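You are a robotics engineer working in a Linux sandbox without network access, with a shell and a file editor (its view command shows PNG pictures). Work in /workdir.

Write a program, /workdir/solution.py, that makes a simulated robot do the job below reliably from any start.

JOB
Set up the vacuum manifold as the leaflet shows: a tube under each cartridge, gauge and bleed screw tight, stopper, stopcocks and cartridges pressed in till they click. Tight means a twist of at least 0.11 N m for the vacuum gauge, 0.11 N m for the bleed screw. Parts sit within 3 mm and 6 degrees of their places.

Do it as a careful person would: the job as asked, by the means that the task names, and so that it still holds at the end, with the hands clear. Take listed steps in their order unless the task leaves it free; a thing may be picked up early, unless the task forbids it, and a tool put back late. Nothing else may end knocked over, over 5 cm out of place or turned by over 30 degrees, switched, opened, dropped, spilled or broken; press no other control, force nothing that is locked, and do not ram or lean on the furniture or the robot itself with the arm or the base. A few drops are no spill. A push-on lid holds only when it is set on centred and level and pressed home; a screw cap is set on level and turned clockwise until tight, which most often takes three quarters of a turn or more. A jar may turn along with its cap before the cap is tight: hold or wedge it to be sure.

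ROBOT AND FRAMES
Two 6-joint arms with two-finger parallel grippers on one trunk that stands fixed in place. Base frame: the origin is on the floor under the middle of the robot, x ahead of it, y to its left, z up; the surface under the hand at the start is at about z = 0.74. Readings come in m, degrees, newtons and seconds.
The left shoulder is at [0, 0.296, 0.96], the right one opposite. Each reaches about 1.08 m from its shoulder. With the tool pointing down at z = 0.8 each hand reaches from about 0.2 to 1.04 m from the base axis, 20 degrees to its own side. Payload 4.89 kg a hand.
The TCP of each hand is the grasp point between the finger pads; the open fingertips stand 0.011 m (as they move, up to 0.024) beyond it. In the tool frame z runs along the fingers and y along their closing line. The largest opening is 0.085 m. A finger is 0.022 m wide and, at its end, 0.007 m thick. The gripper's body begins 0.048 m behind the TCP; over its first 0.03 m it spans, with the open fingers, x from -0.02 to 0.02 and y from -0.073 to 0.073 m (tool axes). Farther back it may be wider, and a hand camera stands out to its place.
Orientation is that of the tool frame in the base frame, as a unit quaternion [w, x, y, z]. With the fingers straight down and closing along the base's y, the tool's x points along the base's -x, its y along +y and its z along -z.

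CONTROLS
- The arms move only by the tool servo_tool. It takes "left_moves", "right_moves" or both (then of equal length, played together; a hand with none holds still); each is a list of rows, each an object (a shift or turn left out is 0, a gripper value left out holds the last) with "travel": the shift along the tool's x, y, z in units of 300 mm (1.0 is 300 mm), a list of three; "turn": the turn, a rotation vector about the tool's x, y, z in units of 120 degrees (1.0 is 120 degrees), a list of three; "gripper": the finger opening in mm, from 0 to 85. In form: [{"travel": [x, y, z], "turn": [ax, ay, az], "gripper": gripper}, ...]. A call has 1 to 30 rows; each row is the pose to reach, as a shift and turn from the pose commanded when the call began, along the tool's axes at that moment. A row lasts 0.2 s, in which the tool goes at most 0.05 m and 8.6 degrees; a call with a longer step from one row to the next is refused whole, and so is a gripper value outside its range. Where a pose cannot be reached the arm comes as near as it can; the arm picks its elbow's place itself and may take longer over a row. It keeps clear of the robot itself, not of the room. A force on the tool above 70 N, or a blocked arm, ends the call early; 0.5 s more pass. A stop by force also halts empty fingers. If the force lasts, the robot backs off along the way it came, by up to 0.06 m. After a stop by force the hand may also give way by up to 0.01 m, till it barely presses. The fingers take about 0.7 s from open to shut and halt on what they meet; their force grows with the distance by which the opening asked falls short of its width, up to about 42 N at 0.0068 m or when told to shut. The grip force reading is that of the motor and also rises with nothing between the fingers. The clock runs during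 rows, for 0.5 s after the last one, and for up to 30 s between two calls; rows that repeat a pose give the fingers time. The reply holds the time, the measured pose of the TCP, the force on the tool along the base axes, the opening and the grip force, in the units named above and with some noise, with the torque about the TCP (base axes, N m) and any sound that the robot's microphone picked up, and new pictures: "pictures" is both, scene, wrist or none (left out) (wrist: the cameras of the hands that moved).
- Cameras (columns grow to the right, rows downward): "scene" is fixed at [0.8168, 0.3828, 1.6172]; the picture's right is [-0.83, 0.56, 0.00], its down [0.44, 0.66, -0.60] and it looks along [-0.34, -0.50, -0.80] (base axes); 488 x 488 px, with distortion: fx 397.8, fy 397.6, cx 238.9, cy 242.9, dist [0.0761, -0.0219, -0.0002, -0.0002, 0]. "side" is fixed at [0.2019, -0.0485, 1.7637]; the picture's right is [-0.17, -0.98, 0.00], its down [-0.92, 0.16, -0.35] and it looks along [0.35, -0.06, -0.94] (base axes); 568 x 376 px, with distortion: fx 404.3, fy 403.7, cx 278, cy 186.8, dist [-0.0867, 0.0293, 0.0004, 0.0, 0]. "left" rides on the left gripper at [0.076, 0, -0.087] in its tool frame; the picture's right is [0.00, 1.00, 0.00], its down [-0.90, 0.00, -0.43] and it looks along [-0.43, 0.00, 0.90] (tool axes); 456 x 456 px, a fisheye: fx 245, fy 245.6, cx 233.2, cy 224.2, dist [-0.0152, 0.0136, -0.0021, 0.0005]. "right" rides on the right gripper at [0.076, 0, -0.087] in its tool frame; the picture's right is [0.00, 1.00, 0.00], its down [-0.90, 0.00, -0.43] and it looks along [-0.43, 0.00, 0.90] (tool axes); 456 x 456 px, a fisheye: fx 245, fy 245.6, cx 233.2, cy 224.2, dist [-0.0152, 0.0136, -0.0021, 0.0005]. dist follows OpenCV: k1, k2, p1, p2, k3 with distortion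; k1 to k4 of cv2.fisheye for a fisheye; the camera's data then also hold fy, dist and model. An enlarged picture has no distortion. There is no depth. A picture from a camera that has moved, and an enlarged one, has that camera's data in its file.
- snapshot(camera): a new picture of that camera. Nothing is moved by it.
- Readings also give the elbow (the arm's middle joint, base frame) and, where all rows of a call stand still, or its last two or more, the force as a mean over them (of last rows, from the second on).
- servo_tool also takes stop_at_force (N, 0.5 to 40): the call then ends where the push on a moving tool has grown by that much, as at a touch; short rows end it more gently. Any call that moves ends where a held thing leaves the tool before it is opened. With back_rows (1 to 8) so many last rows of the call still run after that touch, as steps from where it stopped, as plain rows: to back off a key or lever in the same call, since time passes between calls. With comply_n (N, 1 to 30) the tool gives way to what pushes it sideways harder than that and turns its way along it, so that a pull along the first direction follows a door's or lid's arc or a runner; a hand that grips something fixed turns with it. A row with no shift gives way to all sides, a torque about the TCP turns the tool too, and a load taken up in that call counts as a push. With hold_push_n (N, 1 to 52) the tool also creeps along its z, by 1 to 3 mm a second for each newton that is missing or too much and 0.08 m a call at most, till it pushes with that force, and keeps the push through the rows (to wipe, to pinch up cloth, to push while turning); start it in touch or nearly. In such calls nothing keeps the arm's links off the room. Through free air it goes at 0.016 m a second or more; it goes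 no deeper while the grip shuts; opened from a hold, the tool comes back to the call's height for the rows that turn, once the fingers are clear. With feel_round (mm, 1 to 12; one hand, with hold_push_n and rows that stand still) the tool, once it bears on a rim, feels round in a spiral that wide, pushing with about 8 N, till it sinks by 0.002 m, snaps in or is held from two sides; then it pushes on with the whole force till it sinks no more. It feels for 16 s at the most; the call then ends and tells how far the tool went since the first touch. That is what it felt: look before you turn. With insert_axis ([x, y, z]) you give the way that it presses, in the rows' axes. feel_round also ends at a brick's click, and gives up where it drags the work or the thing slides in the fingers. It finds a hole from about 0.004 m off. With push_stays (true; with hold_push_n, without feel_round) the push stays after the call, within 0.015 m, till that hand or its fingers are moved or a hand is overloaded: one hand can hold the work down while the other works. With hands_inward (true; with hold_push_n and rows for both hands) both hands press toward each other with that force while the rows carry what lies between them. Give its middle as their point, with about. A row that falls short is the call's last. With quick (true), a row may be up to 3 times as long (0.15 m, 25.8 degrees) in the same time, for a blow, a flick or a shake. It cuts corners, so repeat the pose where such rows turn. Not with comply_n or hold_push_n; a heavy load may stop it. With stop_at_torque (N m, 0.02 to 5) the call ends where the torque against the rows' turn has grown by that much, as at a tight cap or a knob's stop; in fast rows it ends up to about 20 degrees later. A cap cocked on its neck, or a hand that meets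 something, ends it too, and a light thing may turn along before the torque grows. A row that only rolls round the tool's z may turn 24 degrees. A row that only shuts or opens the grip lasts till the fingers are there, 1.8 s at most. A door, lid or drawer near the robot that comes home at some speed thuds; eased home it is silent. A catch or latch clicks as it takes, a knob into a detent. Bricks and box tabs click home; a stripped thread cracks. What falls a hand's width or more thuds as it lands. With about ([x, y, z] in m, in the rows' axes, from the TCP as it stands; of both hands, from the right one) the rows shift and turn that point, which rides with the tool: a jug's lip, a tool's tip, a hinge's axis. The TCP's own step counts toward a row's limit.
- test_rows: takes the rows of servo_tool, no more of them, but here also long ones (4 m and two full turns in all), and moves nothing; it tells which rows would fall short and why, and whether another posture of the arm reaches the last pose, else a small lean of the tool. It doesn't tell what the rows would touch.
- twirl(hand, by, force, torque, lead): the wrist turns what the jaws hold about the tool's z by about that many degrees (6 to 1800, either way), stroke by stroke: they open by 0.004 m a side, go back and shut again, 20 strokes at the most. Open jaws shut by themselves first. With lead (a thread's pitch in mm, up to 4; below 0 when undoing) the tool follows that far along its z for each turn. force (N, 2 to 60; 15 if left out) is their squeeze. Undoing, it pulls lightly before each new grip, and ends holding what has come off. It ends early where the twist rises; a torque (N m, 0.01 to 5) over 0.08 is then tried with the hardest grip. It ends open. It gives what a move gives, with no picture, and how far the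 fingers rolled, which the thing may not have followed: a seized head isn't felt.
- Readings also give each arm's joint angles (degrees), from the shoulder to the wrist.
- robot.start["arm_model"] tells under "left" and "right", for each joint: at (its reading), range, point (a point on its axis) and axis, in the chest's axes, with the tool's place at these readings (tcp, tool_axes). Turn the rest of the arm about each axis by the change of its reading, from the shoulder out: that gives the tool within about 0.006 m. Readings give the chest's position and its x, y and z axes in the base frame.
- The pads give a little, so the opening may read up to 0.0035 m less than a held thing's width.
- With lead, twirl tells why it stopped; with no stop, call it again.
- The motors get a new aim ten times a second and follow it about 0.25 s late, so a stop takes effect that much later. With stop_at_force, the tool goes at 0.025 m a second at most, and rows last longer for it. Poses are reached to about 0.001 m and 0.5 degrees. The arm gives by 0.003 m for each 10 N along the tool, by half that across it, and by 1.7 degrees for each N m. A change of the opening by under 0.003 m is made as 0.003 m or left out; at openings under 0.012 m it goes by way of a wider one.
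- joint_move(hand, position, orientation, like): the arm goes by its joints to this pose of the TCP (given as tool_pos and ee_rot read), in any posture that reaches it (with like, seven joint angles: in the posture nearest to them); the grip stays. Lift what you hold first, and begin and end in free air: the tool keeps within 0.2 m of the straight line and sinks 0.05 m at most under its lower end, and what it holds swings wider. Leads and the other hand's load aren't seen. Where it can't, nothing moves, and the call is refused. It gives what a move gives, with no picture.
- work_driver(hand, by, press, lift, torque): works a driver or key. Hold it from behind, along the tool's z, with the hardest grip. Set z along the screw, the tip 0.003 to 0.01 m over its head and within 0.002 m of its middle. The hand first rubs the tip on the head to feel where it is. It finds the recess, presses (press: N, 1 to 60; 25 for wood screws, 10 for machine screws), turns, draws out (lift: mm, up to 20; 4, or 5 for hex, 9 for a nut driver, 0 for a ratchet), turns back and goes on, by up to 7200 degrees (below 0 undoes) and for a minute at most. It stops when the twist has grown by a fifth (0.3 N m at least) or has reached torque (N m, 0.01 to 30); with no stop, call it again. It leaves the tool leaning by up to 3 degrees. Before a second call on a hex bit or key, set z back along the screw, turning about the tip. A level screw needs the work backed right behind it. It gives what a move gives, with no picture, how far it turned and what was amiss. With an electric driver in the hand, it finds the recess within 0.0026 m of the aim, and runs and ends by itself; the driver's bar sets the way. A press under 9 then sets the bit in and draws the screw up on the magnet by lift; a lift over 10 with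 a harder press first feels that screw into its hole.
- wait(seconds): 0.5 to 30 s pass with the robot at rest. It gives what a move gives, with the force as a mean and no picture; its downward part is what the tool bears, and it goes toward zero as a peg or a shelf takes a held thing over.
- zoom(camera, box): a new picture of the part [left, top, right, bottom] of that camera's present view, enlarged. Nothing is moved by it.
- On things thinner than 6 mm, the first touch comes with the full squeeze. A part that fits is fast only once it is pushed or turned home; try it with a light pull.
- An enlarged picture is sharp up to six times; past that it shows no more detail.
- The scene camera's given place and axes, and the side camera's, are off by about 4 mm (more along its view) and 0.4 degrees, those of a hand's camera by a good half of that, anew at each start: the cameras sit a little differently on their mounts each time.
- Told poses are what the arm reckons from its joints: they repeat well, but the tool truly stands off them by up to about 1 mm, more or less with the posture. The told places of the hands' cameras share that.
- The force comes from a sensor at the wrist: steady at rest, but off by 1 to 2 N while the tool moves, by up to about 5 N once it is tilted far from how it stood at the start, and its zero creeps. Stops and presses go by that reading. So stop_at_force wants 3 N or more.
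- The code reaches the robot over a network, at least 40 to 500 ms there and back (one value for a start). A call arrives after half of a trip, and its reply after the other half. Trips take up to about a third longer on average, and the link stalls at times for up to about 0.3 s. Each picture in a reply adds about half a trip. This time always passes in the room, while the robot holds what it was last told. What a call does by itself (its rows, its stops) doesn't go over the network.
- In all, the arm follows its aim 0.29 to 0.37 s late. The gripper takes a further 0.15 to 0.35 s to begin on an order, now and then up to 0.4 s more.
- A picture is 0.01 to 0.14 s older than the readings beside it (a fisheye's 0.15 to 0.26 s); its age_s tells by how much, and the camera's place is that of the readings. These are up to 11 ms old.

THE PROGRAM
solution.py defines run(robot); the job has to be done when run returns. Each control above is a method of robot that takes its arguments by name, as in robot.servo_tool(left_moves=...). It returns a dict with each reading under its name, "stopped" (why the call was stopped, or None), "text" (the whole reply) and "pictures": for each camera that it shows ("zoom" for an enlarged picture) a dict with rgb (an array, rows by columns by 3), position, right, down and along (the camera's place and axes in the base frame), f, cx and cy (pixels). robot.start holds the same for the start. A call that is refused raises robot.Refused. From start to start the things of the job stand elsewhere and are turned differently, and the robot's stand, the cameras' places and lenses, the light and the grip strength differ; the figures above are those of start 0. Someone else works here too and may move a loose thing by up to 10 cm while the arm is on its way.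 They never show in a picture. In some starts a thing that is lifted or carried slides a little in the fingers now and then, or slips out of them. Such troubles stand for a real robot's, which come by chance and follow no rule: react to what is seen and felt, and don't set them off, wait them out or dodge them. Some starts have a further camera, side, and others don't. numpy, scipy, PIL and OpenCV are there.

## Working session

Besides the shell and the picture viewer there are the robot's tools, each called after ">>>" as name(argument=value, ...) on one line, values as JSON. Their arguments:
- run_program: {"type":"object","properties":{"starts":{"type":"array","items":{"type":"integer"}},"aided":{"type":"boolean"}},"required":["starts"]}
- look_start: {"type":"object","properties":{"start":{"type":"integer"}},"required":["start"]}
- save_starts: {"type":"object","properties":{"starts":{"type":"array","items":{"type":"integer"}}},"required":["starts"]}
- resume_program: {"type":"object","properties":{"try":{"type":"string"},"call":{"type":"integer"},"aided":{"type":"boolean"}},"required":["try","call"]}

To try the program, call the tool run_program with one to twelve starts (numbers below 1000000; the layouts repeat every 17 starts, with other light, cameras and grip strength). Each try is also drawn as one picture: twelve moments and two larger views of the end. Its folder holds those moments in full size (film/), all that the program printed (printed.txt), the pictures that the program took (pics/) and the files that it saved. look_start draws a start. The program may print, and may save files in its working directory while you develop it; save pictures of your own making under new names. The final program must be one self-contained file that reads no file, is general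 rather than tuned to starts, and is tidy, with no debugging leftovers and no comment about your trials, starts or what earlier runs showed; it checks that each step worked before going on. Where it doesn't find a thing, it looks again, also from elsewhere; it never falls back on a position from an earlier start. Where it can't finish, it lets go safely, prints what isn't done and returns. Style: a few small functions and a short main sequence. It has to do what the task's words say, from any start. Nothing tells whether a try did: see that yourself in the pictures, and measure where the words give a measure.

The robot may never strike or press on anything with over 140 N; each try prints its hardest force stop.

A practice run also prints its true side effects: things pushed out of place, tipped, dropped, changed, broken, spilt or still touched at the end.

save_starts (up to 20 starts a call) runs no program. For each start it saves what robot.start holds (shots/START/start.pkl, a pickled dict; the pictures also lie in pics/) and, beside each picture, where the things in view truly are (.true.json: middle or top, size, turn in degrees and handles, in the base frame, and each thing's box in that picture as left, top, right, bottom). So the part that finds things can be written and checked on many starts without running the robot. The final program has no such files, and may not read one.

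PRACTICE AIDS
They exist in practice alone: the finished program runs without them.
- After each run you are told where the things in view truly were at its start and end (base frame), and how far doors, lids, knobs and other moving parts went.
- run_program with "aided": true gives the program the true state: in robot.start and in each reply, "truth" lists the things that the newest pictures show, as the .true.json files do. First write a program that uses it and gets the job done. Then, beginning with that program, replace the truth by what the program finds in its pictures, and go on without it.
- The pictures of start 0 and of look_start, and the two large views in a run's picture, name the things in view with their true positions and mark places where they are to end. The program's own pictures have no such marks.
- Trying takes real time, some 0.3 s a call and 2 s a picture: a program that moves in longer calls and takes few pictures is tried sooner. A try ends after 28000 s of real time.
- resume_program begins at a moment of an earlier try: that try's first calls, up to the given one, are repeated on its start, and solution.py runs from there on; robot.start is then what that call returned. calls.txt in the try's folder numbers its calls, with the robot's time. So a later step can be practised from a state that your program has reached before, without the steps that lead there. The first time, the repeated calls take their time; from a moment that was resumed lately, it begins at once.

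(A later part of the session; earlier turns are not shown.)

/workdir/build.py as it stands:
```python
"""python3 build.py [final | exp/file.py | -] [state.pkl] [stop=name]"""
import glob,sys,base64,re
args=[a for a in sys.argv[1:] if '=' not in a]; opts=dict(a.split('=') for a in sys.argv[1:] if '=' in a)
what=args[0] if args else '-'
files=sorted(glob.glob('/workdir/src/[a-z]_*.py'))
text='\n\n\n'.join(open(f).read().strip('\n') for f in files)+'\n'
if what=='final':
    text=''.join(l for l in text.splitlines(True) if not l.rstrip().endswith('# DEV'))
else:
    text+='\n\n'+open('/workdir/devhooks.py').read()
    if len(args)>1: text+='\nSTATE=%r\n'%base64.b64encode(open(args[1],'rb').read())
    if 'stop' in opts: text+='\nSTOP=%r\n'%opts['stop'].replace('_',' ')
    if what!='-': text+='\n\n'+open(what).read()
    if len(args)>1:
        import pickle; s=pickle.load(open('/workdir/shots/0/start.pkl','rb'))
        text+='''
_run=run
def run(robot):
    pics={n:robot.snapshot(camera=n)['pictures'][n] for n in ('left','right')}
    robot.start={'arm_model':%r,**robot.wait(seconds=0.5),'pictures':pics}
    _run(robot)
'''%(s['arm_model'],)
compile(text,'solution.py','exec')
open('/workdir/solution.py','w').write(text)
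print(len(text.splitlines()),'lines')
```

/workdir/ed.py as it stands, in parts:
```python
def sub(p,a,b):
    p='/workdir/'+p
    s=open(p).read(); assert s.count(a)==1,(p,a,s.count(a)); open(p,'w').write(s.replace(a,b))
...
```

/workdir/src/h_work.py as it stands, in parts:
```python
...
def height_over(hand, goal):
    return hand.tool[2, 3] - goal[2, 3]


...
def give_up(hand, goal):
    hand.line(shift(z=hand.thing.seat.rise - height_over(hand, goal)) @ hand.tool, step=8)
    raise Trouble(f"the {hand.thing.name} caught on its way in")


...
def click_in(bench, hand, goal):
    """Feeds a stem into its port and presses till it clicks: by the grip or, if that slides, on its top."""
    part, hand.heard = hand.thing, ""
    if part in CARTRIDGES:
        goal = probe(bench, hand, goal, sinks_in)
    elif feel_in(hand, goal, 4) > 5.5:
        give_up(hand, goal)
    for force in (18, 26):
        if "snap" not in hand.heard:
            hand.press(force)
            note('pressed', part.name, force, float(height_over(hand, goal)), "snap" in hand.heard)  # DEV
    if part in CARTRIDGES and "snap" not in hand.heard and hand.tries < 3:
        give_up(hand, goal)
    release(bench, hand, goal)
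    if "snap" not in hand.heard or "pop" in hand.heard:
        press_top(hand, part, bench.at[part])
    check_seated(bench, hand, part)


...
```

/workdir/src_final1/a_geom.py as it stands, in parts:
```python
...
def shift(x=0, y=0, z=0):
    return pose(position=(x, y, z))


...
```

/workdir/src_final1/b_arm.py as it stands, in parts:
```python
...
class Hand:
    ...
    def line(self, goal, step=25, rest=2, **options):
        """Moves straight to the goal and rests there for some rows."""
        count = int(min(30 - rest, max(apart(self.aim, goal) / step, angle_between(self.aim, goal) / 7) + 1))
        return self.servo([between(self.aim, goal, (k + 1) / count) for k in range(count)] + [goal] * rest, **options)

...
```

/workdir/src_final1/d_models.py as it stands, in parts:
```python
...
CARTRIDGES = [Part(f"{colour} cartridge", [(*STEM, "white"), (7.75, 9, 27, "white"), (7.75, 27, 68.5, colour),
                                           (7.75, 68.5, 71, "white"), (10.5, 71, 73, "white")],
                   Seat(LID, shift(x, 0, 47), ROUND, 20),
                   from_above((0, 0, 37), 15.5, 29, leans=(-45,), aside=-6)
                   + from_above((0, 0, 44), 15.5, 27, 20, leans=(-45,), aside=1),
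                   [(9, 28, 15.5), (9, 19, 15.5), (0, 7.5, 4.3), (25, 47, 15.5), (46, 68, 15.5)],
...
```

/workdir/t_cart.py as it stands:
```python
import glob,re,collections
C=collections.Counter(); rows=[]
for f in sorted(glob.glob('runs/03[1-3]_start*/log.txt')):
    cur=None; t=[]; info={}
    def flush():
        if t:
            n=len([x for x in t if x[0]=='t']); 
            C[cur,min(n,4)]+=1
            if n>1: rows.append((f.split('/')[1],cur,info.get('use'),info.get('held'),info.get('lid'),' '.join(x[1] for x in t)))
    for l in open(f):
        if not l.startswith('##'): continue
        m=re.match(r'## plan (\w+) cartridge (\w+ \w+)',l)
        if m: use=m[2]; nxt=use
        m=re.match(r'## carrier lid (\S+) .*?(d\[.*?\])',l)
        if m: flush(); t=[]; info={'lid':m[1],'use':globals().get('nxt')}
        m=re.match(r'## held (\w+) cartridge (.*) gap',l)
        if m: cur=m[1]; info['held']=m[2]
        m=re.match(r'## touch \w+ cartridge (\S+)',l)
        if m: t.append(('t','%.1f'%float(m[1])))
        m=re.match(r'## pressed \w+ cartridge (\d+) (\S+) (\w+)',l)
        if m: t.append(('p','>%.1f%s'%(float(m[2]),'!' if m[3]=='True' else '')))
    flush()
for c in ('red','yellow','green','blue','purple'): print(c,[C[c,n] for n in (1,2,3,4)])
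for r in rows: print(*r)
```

```bash
cd /workdir && N=1 ./lg 033_start71 "===== yellow cartridge" 22 170; echo; N=1 ./lg 031_start29 "===== blue cartridge" 24 170; echo;  N=1 ./lg 033_start85 "===== red cartridge" 12 170; python3 t_cart.py; grep -h "pressed .* cartridge .* True" runs/03[1-3]*/log.txt | awk '{print $5}' | sort | uniq -c
```

```text
## ===== yellow cartridge call 873 t 3637.90
## plan yellow cartridge right pass w 15.50 less 0 room 14.50 (794.1 -197.1 768.0 -32.1 167.9)
## measure yellow cartridge 0.63 4 (780.3 -189.2 748.3 -31.6 87.3) was (779.1 -187.7 747.8 -32.3 87.1)
## plan yellow cartridge right pass w 15.50 less 0 room 11.21 (802.3 -203.0 768.7 -32.2 167.7)
## offered yellow cartridge 0.53 0.61 d[0.3 5.3 -1.2 | 4.2 -0.0 -0.0] gap 15.70
## carrier lid 0.85 (709.4 -31.8 830.8 -88.4 0.0) d[-1.7 0.4 -0.5 | -0.0 0.0 -0.0] rival 0.75
## held yellow cartridge 0.54 0.54 d[-0.1 0.1 -0.1 | 0.1 0.2 0.0] gap 15.70
## touch yellow cartridge -4.95
## pressed yellow cartridge 18 -26.35 False
## pressed yellow cartridge 18 -26.35 False
## pressed yellow cartridge 26 -26.45 False
## touch None -5.15
## pressed top yellow cartridge -5.15 False
## TROUBLE the yellow cartridge did not click
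## plan yellow cartridge left seat w 15.50 less 0 room 9.36 (705.3 -2.3 936.1 -103.4 135.0)
## measure yellow cartridge 0.32 43 (706.1 -0.2 948.8 179.7 179.9) was (708.3 10.2 877.8 -103.4 0.0)
## TROUBLE the yellow cartridge is not where it was
## plan yellow cartridge left seat w 15.50 less 0 room 6.06 (715.0 -3.2 894.1 -105.6 135.1)
## measure yellow cartridge 0.37 43 (858.1 509.8 842.6 -109.2 87.3) was (717.7 9.3 835.7 -0.0 0.6)
## TROUBLE the yellow cartridge is not where it was
## plan yellow cartridge left seat w 15.50 less 0 room 5.99 (715.1 -3.1 894.1 -105.6 135.1)
## measure yellow cartridge 0.37 43 (855.7 503.5 842.7 -108.8 87.2) was (717.8 9.3 835.7 -0.0 0.6)

## ===== blue cartridge call 541 t 1399.10
## plan blue cartridge right seat w 15.50 less 0 room 12.06 (815.6 -210.5 767.0 102.1 139.3)
## measure blue cartridge 0.56 4 (803.3 -153.8 742.9 -78.0 83.7) was (803.1 -152.9 744.8 -78.5 85.7)
## plan blue cartridge right seat w 15.50 less 0 room 13.10 (815.9 -210.6 767.2 102.5 141.3)
## carrier lid 0.76 (704.7 -45.9 831.3 -88.4 0.0) d[1.9 -0.0 1.3 | -0.0 0.0 0.3] rivals 0.68 0.65
## held blue cartridge 0.51 0.51 d[-0.1 -0.0 0.4 | 0.0 0.1 0.0] gap 15.20
## touch blue cartridge 7.93
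## pressed blue cartridge 18 7.53 False
## touch blue cartridge -0.37
## pressed blue cartridge 18 -0.87 False
## pressed blue cartridge 18 -0.87 False
## pressed blue cartridge 26 -0.97 False
## touch None -5.27
## pressed top blue cartridge -5.27 False
## TROUBLE the blue cartridge did not click
## plan blue cartridge right seat w 15.50 less 0 room 10.94 (702.2 -74.4 936.6 -103.4 135.0)
## measure blue cartridge 0.37 43 (861.6 236.8 886.5 161.3 88.0) was (705.2 -61.9 878.3 76.6 0.0)
## TROUBLE the blue cartridge is not where it was
## plan blue cartridge left seat w 15.50 less 0 room 53.30 (452.5 -254.9 768.6 29.6 137.8)
## measure blue cartridge 0.64 4 (504.7 -226.0 747.5 -150.6 87.1) was (504.2 -225.5 747.8 -150.4 87.2)
## plan blue cartridge left seat w 15.50 less 0 room 53.14 (452.9 -255.1 768.4 29.3 137.9)
## carrier lid 0.75 (705.5 -44.0 830.3 -88.6 0.0) d[-1.9 0.9 -1.0 | -0.0 0.0 -0.2] rivals 0.61 0.57
## held blue cartridge 0.57 0.57 d[-0.1 0.1 0.0 | 0.1 -0.2 -0.0] gap 15.60
## touch blue cartridge 6.83

## ===== red cartridge call 449 t 1180.60
## plan red cartridge right seat w 15.50 less 0 room 34.29 (452.7 -362.3 767.1 -103.6 138.7)
## measure red cartridge 0.53 4 (439.8 -418.7 744.5 77.2 84.1) was (438.7 -419.8 745.5 77.5 86.3)
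## plan red cartridge right seat w 15.50 less 0 room 35.39 (453.3 -362.0 768.4 -103.2 140.9)
## carrier lid 0.85 (616.9 -15.4 830.4 -91.3 0.0) d[-0.3 1.1 -0.1 | -0.0 -0.0 0.0] rival 0.73
## held red cartridge 0.46 0.46 d[0.4 -0.0 -0.3 | -0.0 -0.7 0.0] gap 15.50
## touch red cartridge 8.15
## pressed red cartridge 18 7.95 False
## touch red cartridge 8.25
## pressed red cartridge 18 8.05 False
## touch red cartridge 8.05
## pressed red cartridge 18 7.75 False
red [30, 0, 1, 1]
yellow [29, 0, 2, 0]
green [31, 0, 0, 0]
blue [30, 1, 1, 0]
purple [27, 1, 3, 1]
031_start29 blue right seat 0.51 0.51 d[-0.1 -0.0 0.4 | 0.0 0.1 0.0] 0.76 7.9 >7.5 -0.4 >-0.9 >-0.9 >-1.0
031_start29 purple left seat 0.53 0.53 d[0.1 0.0 -0.1 | 0.0 -0.3 0.0] 0.67 9.8 >9.2 9.9 >0.2!
032_start39 yellow right pass 0.50 0.50 d[0.1 -0.0 -0.9 | 0.0 0.0 -0.0] 0.85 8.0 >7.9 7.9 >7.7 6.0 >-1.3!
032_start48 blue right pass 0.50 0.50 d[0.2 -0.0 0.9 | -0.0 0.1 0.0] 0.83 8.6 >8.5 8.8 >8.3 8.6 >-0.7!
032_start52 red left seat 0.43 0.43 d[-0.1 -0.0 0.3 | -0.0 -0.0 -0.0] 0.85 8.0 >7.8 8.1 >8.0 5.7 >-1.4!
032_start52 purple right pass 0.41 0.42 d[0.3 0.5 2.8 | -2.8 0.5 -0.0] 0.84 11.9 >11.8 11.8 >11.7 9.7 >2.6!
032_start68 purple right pass 0.45 0.49 d[-0.3 -0.0 2.6 | -3.1 -0.1 -0.0] 0.78 11.8 >11.7 12.2 9.5 >2.7!
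033_start85 red right seat 0.46 0.46 d[0.4 -0.0 -0.3 | -0.0 -0.7 0.0] 0.85 8.2 >8.0 8.2 >8.1 8.1 >7.8 8.2 >7.8 8.2 >7.8 -0.2 >-0.6 >-0.6 >-0.8
033_start85 yellow left pass 0.39 0.46 d[0.3 0.5 2.7 | -2.3 0.3 -0.0] 0.83 12.0 12.0 9.8 >2.7!
033_start85 purple right pass 0.39 0.41 d[-0.2 0.6 2.6 | -2.5 -0.0 -0.0] 0.79 9.9 >6.8 12.1 8.7 >6.8 11.4 >7.0 12.0 12.1 12.0 11.9 >11.8 12.2
033_start85 purple right pass 0.52 0.52 d[0.0 0.0 0.2 | 0.0 -0.2 -0.0] 0.81 12.5 12.4 9.4 >4.0!
    152 18
      2 26
```

```bash
cd /workdir && N=1 ./lg 033_start71 "===== yellow cartridge" 2000 150 | grep -n "touch\|pressed\|seated\|=====\|carrier\|held" | head -30; ./lg 033_start71 "===== yellow cartridge" 30 170 | tail -14; ls runs/033_start71/pics | awk -F_ '$1>=895 && $1<=904' | grep png
```

```text
1:## ===== yellow cartridge call 873 t 3637.90
6:## carrier lid 0.85 (709.4 -31.8 830.8 -88.4 0.0) d[-1.7 0.4 -0.5 | -0.0 0.0 -0.0] rival 0.75
7:## held yellow cartridge 0.54 0.54 d[-0.1 0.1 -0.1 | 0.1 0.2 0.0] gap 15.70
8:## touch yellow cartridge -4.95
9:## pressed yellow cartridge 18 -26.35 False
10:## pressed yellow cartridge 18 -26.35 False
11:## pressed yellow cartridge 26 -26.45 False
12:## touch None -5.15
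13:## pressed top yellow cartridge -5.15 False
40:## ===== green cartridge call 1460 t 5472.30
47:## carrier lid 0.76 (709.7 -34.2 830.8 -88.4 0.0) d[2.5 0.2 0.1 | 0.0 -0.0 -0.0] rival 0.70
48:## held green cartridge 0.49 0.54 d[-0.7 -0.0 -0.6 | -2.6 -0.1 0.0] gap 15.40
49:## touch green cartridge 7.17
50:## pressed green cartridge 18 -0.33 True
51:## seated green cartridge 0.69 d[0.1 0.1 0.7 | 0.0 -0.1 0.0]
52:## ===== blue cartridge call 1494 t 5561.70
56:## carrier lid 0.82 (709.8 -34.0 831.0 -88.4 0.0) d[-0.2 0.1 0.2 | 0.0 -0.0 -0.0] rival 0.73
57:## held blue cartridge 0.48 0.48 d[0.1 0.0 0.2 | -0.0 -0.1 0.0] gap 15.70
58:## touch blue cartridge 6.23
59:## pressed blue cartridge 18 -0.27 True
60:## seated blue cartridge 0.67 d[-0.3 0.0 0.3 | -0.2 -0.3 -0.0]
61:## ===== purple cartridge call 1516 t 5611.50
65:## carrier lid 0.72 (709.9 -30.6 830.0 -88.4 0.0) d[-3.5 0.2 -1.0 | -0.0 0.0 0.0] rival 0.59
66:## held purple cartridge 0.54 0.54 d[0.1 0.0 -0.2 | 0.1 0.3 -0.0] gap 15.40
67:## touch purple cartridge 7.67
68:## pressed purple cartridge 18 0.47 True
69:## seated purple cartridge 0.60 d[-1.0 -1.0 0.9 | -0.1 -0.2 -0.0]
## offered yellow cartridge 0.53 0.61 d[0.3 5.3 -1.2 | 4.2 -0.0 -0.0] gap 15.70
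890 3685.9s l n5 -> (538.0 16.7 882.9 89.9 124.1) gap 28.8 F[ 0.2 1.7 -1.8] 
891 3688.6s l n8 saf=8 -> (538.1 -13.9 862.7 90.0 124.2) gap 28.8 F[-0.6 1.5 -2.5] 
892 3690.8s l n6 saf=6 -> (538.1 -20.4 858.2 89.9 124.1) gap 28.8 F[-1. 1.7 -1.9] 
893 3692.6s l n2 -> (538.6 -20.2 857.4 90.0 124.2) gap 15.7 F[ 1.1 1.2 -2.2] 
894 3694.3s r n2 -> (538.7 -61.7 837.4 90.0 119.9) gap 25.3 F[-2.9 -0.3 -1.4] 
895 3696.7s r n7 -> (539.0 -117.8 869.9 90.0 119.9) gap 25.3 F[-2.5 -0.2 -2.3] 
896 3701.2s r n17 -> (399.7 -339.8 1200.1 179.9 179.8) gap 25.3 F[ 0.1 -0.2 -0.3] 
897 3707.7s l n19 -> (648.1 -14.1 930.2 -178.8 173.4) gap 15.7 F[-0.9 0.9 -3.3] 
898 3712.4s l n19 -> (704.8 -3.4 956.6 -103.6 134.8) gap 15.7 F[-0.5 0.7 -2.2] 
## carrier lid 0.85 (709.4 -31.8 830.8 -88.4 0.0) d[-1.7 0.4 -0.5 | -0.0 0.0 -0.0] rival 0.75
## held yellow cartridge 0.54 0.54 d[-0.1 0.1 -0.1 | 0.1 0.2 0.0] gap 15.70
902 3716.8s l n3 -> (705.6 -1.6 949.2 -103.6 134.8) gap 15.7 F[-0.8 1. -1.8] 
903 3720.8s l n15 saf=6 -> (705.5 -1.7 931.1 -103.6 134.8) gap 15.7 F[-0.5 0.3 -2.1] 
898_zoom.png
900_zoom.png
```

```bash
cd /workdir && python3 - <<'E'
from ed import *
sub('src/h_work.py','''    if part in CARTRIDGES and "snap" not in hand.heard and hand.tries < 3:
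        give_up(hand, goal)
''','''    if part in CARTRIDGES and brought and "snap" not in hand.heard:
        give_up(hand, goal)
''')
sub('src/h_work.py','''    part, hand.heard = hand.thing, ""
    if part in CARTRIDGES:
''','''    part, hand.heard, brought = hand.thing, "", height_over(hand, goal) > 10
    if part in CARTRIDGES:
''')
E
python3 build.py - runs/033_start85/state_red_cartridge.pkl stop=yellow_cartridge; sed -n 1,200p devhooks.py | grep -n "STOP\|STATE" 
```

```text
2026 lines
3:STATE=None
20:STOP=None
32:    if STOP==thing.name: raise Trouble('dev stop')
34:    if not STATE: return False
35:    st=pickle.loads(base64.b64decode(STATE)); T=_things(); _S['n']=st['n']+3
44:    if not STATE: _find_everything(bench)
```

>>> resume_program(try="033_start85", call=449)

```text
start 85: the program ran to its end; ended at 1227 s after 25 calls; force stops 0; side effects: none; picture: runs/041_start85/film.png
truly, at the start (base frame, m): manifold tank middle [0.616, -0.024, 0.788], turned -92.0 degrees; collection rack middle [0.723, -0.024, 0.778], turned -91.0 degrees; manifold lid middle [0.498, -0.024, 0.755], turned -87.0 degrees; collection tube middle [0.484, 0.203, 0.781], turned -93.0 degrees; collection tube middle [0.522, 0.201, 0.781], turned -93.0 degrees; collection tube middle [0.56, 0.199, 0.781], turned -93.0 degrees; collection tube middle [0.598, 0.196, 0.781], turned -93.0 degrees; collection tube middle [0.636, 0.194, 0.781], turned -93.0 degrees; red stopcock middle [0.752, -0.328, 0.745], turned -108.0 degrees; red cartridge middle [0.448, -0.382, 0.749], turned -104.0 degrees; yellow stopcock middle [0.408, -0.158, 0.745], turned 19.0 degrees; yellow cartridge middle [0.814, -0.105, 0.749], turned -107.0 degrees; green stopcock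 middle [0.742, -0.436, 0.745], turned 43.0 degrees; green cartridge middle [0.533, -0.228, 0.749], turned -171.0 degrees; blue stopcock middle [0.576, -0.449, 0.745], turned 83.0 degrees; blue cartridge middle [0.727, -0.219, 0.749], turned 52.0 degrees
truly, at the end (base frame, m): manifold tank middle [0.616, -0.024, 0.788], turned -92.0 degrees; collection rack middle [0.616, -0.015, 0.787], turned -91.0 degrees; manifold lid middle [0.617, -0.015, 0.846], turned -92.0 degrees; collection tube middle [0.615, -0.058, 0.791], turned -92.0 degrees; collection tube middle [0.616, -0.03, 0.791], turned -91.0 degrees; collection tube middle [0.617, -0.001, 0.791], turned -91.0 degrees; collection tube middle [0.617, 0.026, 0.791], turned -91.0 degrees; collection tube middle [0.617, 0.055, 0.791], turned -1.0 degrees; red stopcock middle [0.615, 0.055, 0.87], turned -91.0 degrees; red cartridge middle [0.619, 0.055, 0.915], turned -106.0 degrees; yellow stopcock middle [0.615, 0.027, 0.87], turned -92.0 degrees; yellow cartridge middle [0.814, -0.105, 0.749], turned -107.0 degrees; green stopcock middle [0.614, -0.001, 0.87], turned -91.0 degrees; green cartridge middle [0.533, -0.228, 0.749], turned -171.0 degrees; blue stopcock middle [0.613, -0.029, 0.87], turned -91.0 degrees; blue cartridge middle [0.464, -0.024, 0.749], turned 53.0 degrees
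Stopped: dev stop
Not done: yellow cartridge, green cartridge, blue cartridge, purple cartridge
```

```bash
cd /workdir && cat > exp/miss.py <<'E'
_carry=carry_to_seat; _done=set()
_OFF={'red cartridge':(9,0),'yellow cartridge':(-9.5,0),'green cartridge':(5,0),'blue cartridge':(-5,2),'purple cartridge':(0,-9)}
def carry_to_seat(bench,hand):
    goal=_carry(bench,hand)
    if hand.thing.name in _OFF and hand.thing.name not in _done:
        _done.add(hand.thing.name); s=shift(*_OFF[hand.thing.name]); hand.line(s@hand.aim); return s@goal
    return goal
E
python3 build.py exp/miss.py runs/033_start85/state_red_cartridge.pkl
```

```text
2033 lines
```

>>> resume_program(try="033_start85", call=449)

```text
start 85: the program ran to its end; ended at 1764 s after 273 calls; force stops 0; side effects: none; picture: runs/042_start85/film.png
truly, at the start (base frame, m): manifold tank middle [0.616, -0.024, 0.788], turned -92.0 degrees; collection rack middle [0.723, -0.024, 0.778], turned -91.0 degrees; manifold lid middle [0.498, -0.024, 0.755], turned -87.0 degrees; collection tube middle [0.484, 0.203, 0.781], turned -93.0 degrees; collection tube middle [0.522, 0.201, 0.781], turned -93.0 degrees; collection tube middle [0.56, 0.199, 0.781], turned -93.0 degrees; collection tube middle [0.598, 0.196, 0.781], turned -93.0 degrees; collection tube middle [0.636, 0.194, 0.781], turned -93.0 degrees; red stopcock middle [0.752, -0.328, 0.745], turned -108.0 degrees; red cartridge middle [0.448, -0.382, 0.749], turned -104.0 degrees; yellow stopcock middle [0.408, -0.158, 0.745], turned 19.0 degrees; yellow cartridge middle [0.814, -0.105, 0.749], turned -107.0 degrees; green stopcock middle [0.742, -0.436, 0.745], turned 43.0 degrees; green cartridge middle [0.533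, -0.228, 0.749], turned -171.0 degrees; blue stopcock middle [0.576, -0.449, 0.745], turned 83.0 degrees; blue cartridge middle [0.727, -0.219, 0.749], turned 52.0 degrees
truly, at the end (base frame, m): manifold tank middle [0.617, -0.025, 0.788], turned -92.0 degrees; collection rack middle [0.616, -0.015, 0.787], turned -91.0 degrees; manifold lid middle [0.617, -0.014, 0.846], turned -91.0 degrees; red stopcock middle [0.615, 0.056, 0.87], turned -91.0 degrees; red cartridge middle [0.619, 0.056, 0.915], turned -108.0 degrees; yellow stopcock middle [0.615, 0.028, 0.87], turned -92.0 degrees; yellow cartridge middle [0.618, 0.028, 0.915], turned -166.0 degrees; green stopcock middle [0.614, 0.0, 0.87], turned -91.0 degrees; green cartridge middle [0.617, 0.0, 0.915], turned 165.0 degrees; blue stopcock middle [0.613, -0.028, 0.87], turned -91.0 degrees; blue cartridge middle [0.617, -0.028, 0.915], turned 145.0 degrees; purple stopcock middle [0.613, -0.056, 0.87], turned -89.0 degrees; purple cartridge middle [0.616, -0.056, 0.915], turned -179.0 degrees; port stopper middle [0.615, -0.084, 0.865], turned 178.0 degrees; vacuum gauge middle [0.62, 0.105, 0.866], turned -3.0 degrees; bleed screw middle [0.614, -0.133, 0.864], turned -172.0 degrees
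Not done: nothing
```

```bash
cd /workdir && N=1 ./lg 042_start85 "" 200 130 | grep -v "plan\|measure\|offered"; grep -c "thud" runs/042_start85/log.txt; grep "pop" runs/042_start85/log.txt | cut -c1-200
```

```text
## ===== red cartridge call 452 t 0.00
## carrier lid 0.83 (617.0 -15.3 830.7 -91.3 0.0) d[-0.4 1.1 0.2 | -0.0 -0.0 0.1] rival 0.73
## held red cartridge 0.54 0.54 d[0.2 0.0 -0.2 | 0.0 0.2 0.0] gap 15.50
## touch red cartridge 0.14
## pressed red cartridge 18 -0.06 False
## pressed red cartridge 18 -0.16 False
## pressed red cartridge 26 -0.06 False
## TROUBLE the red cartridge caught on its way in
## carrier lid 0.85 (617.0 -15.4 830.6 -91.3 0.0) d[0.1 0.1 -0.1 | -0.0 -0.0 0.0] rival 0.75
## held red cartridge 0.52 0.52 d[0.3 0.1 0.1 | 0.1 -0.2 0.0] gap 15.50
## touch red cartridge 6.15
## pressed red cartridge 18 0.25 True
## seated red cartridge 0.62 d[-0.1 0.1 0.4 | 0.3 -0.2 0.0]
## ===== yellow cartridge call 484 t 1241.20
## carrier lid 0.83 (616.5 -14.9 830.0 -91.1 0.0) d[-0.5 -0.6 -0.6 | -0.0 0.0 0.2] rival 0.76
## held yellow cartridge 0.53 0.53 d[0.1 0.0 -0.1 | 0.0 0.8 -0.0] gap 15.50
## touch yellow cartridge 2.35
## pressed yellow cartridge 18 2.15 False
## pressed yellow cartridge 18 2.15 False
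## pressed yellow cartridge 26 2.05 False
## TROUBLE the yellow cartridge caught on its way in
## carrier lid 0.89 (616.4 -15.1 829.7 -91.1 0.0) d[0.2 -0.1 -0.3 | -0.0 0.0 -0.0] rival 0.76
## held yellow cartridge 0.51 0.51 d[0.1 0.0 0.1 | 0.0 0.1 -0.0] gap 15.50
## touch yellow cartridge 6.88
## pressed yellow cartridge 18 1.58 True
## seated yellow cartridge 0.62 d[-0.3 0.1 1.2 | 0.2 0.6 -0.0]
## ===== green cartridge call 530 t 1341.80
## carrier lid 0.84 (616.1 -14.7 829.7 -91.1 0.0) d[-0.4 -0.3 -0.0 | -0.0 0.0 0.0] rival 0.76
## held green cartridge 0.40 0.40 d[-0.1 -0.0 -0.6 | -0.1 0.1 0.0] gap 15.50
## touch green cartridge 8.81
## pressed green cartridge 18 8.61 False
## touch green cartridge 9.11
## pressed green cartridge 18 8.91 False
## touch green cartridge 9.01
## pressed green cartridge 18 8.81 False
## touch green cartridge 9.01
## pressed green cartridge 18 8.91 False
## touch green cartridge 8.81
## pressed green cartridge 18 8.71 False
## touch green cartridge 8.81
## pressed green cartridge 18 8.71 False
## touch green cartridge 8.91
## pressed green cartridge 18 8.81 False
## touch green cartridge 8.91
## pressed green cartridge 18 8.71 False
## touch green cartridge 9.01
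## pressed green cartridge 18 8.91 False
## TROUBLE the green cartridge caught on its way in
## carrier lid 0.83 (616.4 -14.8 829.6 -91.0 0.0) d[0.0 0.3 -0.1 | -0.0 0.0 0.0] rival 0.77
## held green cartridge 0.45 0.45 d[0.1 -0.0 -0.8 | -0.0 0.0 0.0] gap 15.50
## touch green cartridge 4.46
## pressed green cartridge 18 2.96 False
## pressed green cartridge 18 -1.24 True
## seated green cartridge 0.62 d[-0.1 -0.4 0.6 | 0.2 0.4 -0.0]
## ===== blue cartridge call 599 t 1490.70
## carrier lid 0.81 (616.4 -14.4 829.7 -91.1 0.0) d[-0.4 0.0 0.1 | -0.0 0.0 -0.1] rival 0.73
## held blue cartridge 0.55 0.55 d[0.3 0.0 -0.2 | 0.1 0.3 -0.0] gap 15.10
## touch blue cartridge 9.65
## pressed blue cartridge 18 9.55 False
## touch blue cartridge 9.65
## pressed blue cartridge 18 9.55 False
## touch blue cartridge 9.65
## pressed blue cartridge 18 9.55 False
## touch blue cartridge 9.45
## pressed blue cartridge 18 9.35 False
## touch blue cartridge 2.75
## pressed blue cartridge 18 2.65 False
## pressed blue cartridge 18 2.65 False
## pressed blue cartridge 26 2.65 False
## TROUBLE the blue cartridge caught on its way in
## carrier lid 0.84 (616.3 -14.5 829.7 -91.1 0.0) d[0.2 -0.1 -0.0 | -0.0 0.0 0.1] rival 0.75
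## held blue cartridge 0.51 0.51 d[-0.0 0.0 0.1 | -0.0 0.2 0.0] gap 15.10
## touch blue cartridge 6.34
## pressed blue cartridge 18 4.54 False
## pressed blue cartridge 18 0.54 True
## seated blue cartridge 0.63 d[-0.5 -0.0 0.9 | 0.1 0.3 -0.0]
## ===== purple cartridge call 659 t 1621.70
## carrier lid 0.79 (616.0 -12.3 829.6 -91.1 0.0) d[-2.2 -0.4 -0.1 | -0.0 0.0 -0.0] rival 0.71
## held purple cartridge 0.53 0.53 d[0.1 -0.0 -1.2 | -0.0 -0.1 -0.0] gap 15.50
## touch purple cartridge -0.56
## pressed purple cartridge 18 -0.76 False
## pressed purple cartridge 18 -0.76 False
## pressed purple cartridge 26 -0.96 False
## TROUBLE the purple cartridge caught on its way in
## carrier lid 0.80 (616.3 -12.7 829.9 -91.1 0.0) d[0.3 0.3 0.2 | -0.0 0.0 0.0] rival 0.68
## held purple cartridge 0.53 0.53 d[-0.3 -0.0 -0.2 | -0.0 -0.0 -0.0] gap 15.50
## touch purple cartridge 4.54
## pressed purple cartridge 18 2.74 False
## pressed purple cartridge 18 -1.26 True
## seated purple cartridge 0.57 d[-0.2 -1.1 0.3 | 0.1 0.0 -0.0]
## PRINT Not done: nothing
0
```

```bash
cd /workdir && python3 build.py final && diff v/final1.py solution.py; awk 'length>120' solution.py | wc -l; grep -n "DEV\|note(\|show(\|checkpoint\|open(" solution.py; python3 -m pyflakes solution.py 2>&1 | head; cp solution.py v/final2.py; rm -rf src_final2; cp -r src src_final2
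```

```text
1937 lines
1322,1323c1322,1323
<             options += [(grasp.cost + effort(hand, tool) + 0.5 * (180 - tilt_of(tool)) + 30 * missed, hand, grasp)
<                         for hand in bench.hands if hand.chain.reaches(tool)]
---
>             cost = grasp.cost + 0.5 * (180 - tilt_of(tool)) + 30 * missed + 25 * tool[0, 0] * (thing is RACK)
>             options += [(cost + effort(hand, tool), hand, grasp) for hand in bench.hands if hand.chain.reaches(tool)]
1850c1850
<     part, hand.heard = hand.thing, ""
---
>     part, hand.heard, brought = hand.thing, "", height_over(hand, goal) > 10
1857a1858,1859
>     if part in CARTRIDGES and brought and "snap" not in hand.heard:
>         give_up(hand, goal)
0
python3.13: No module named pyflakes
```

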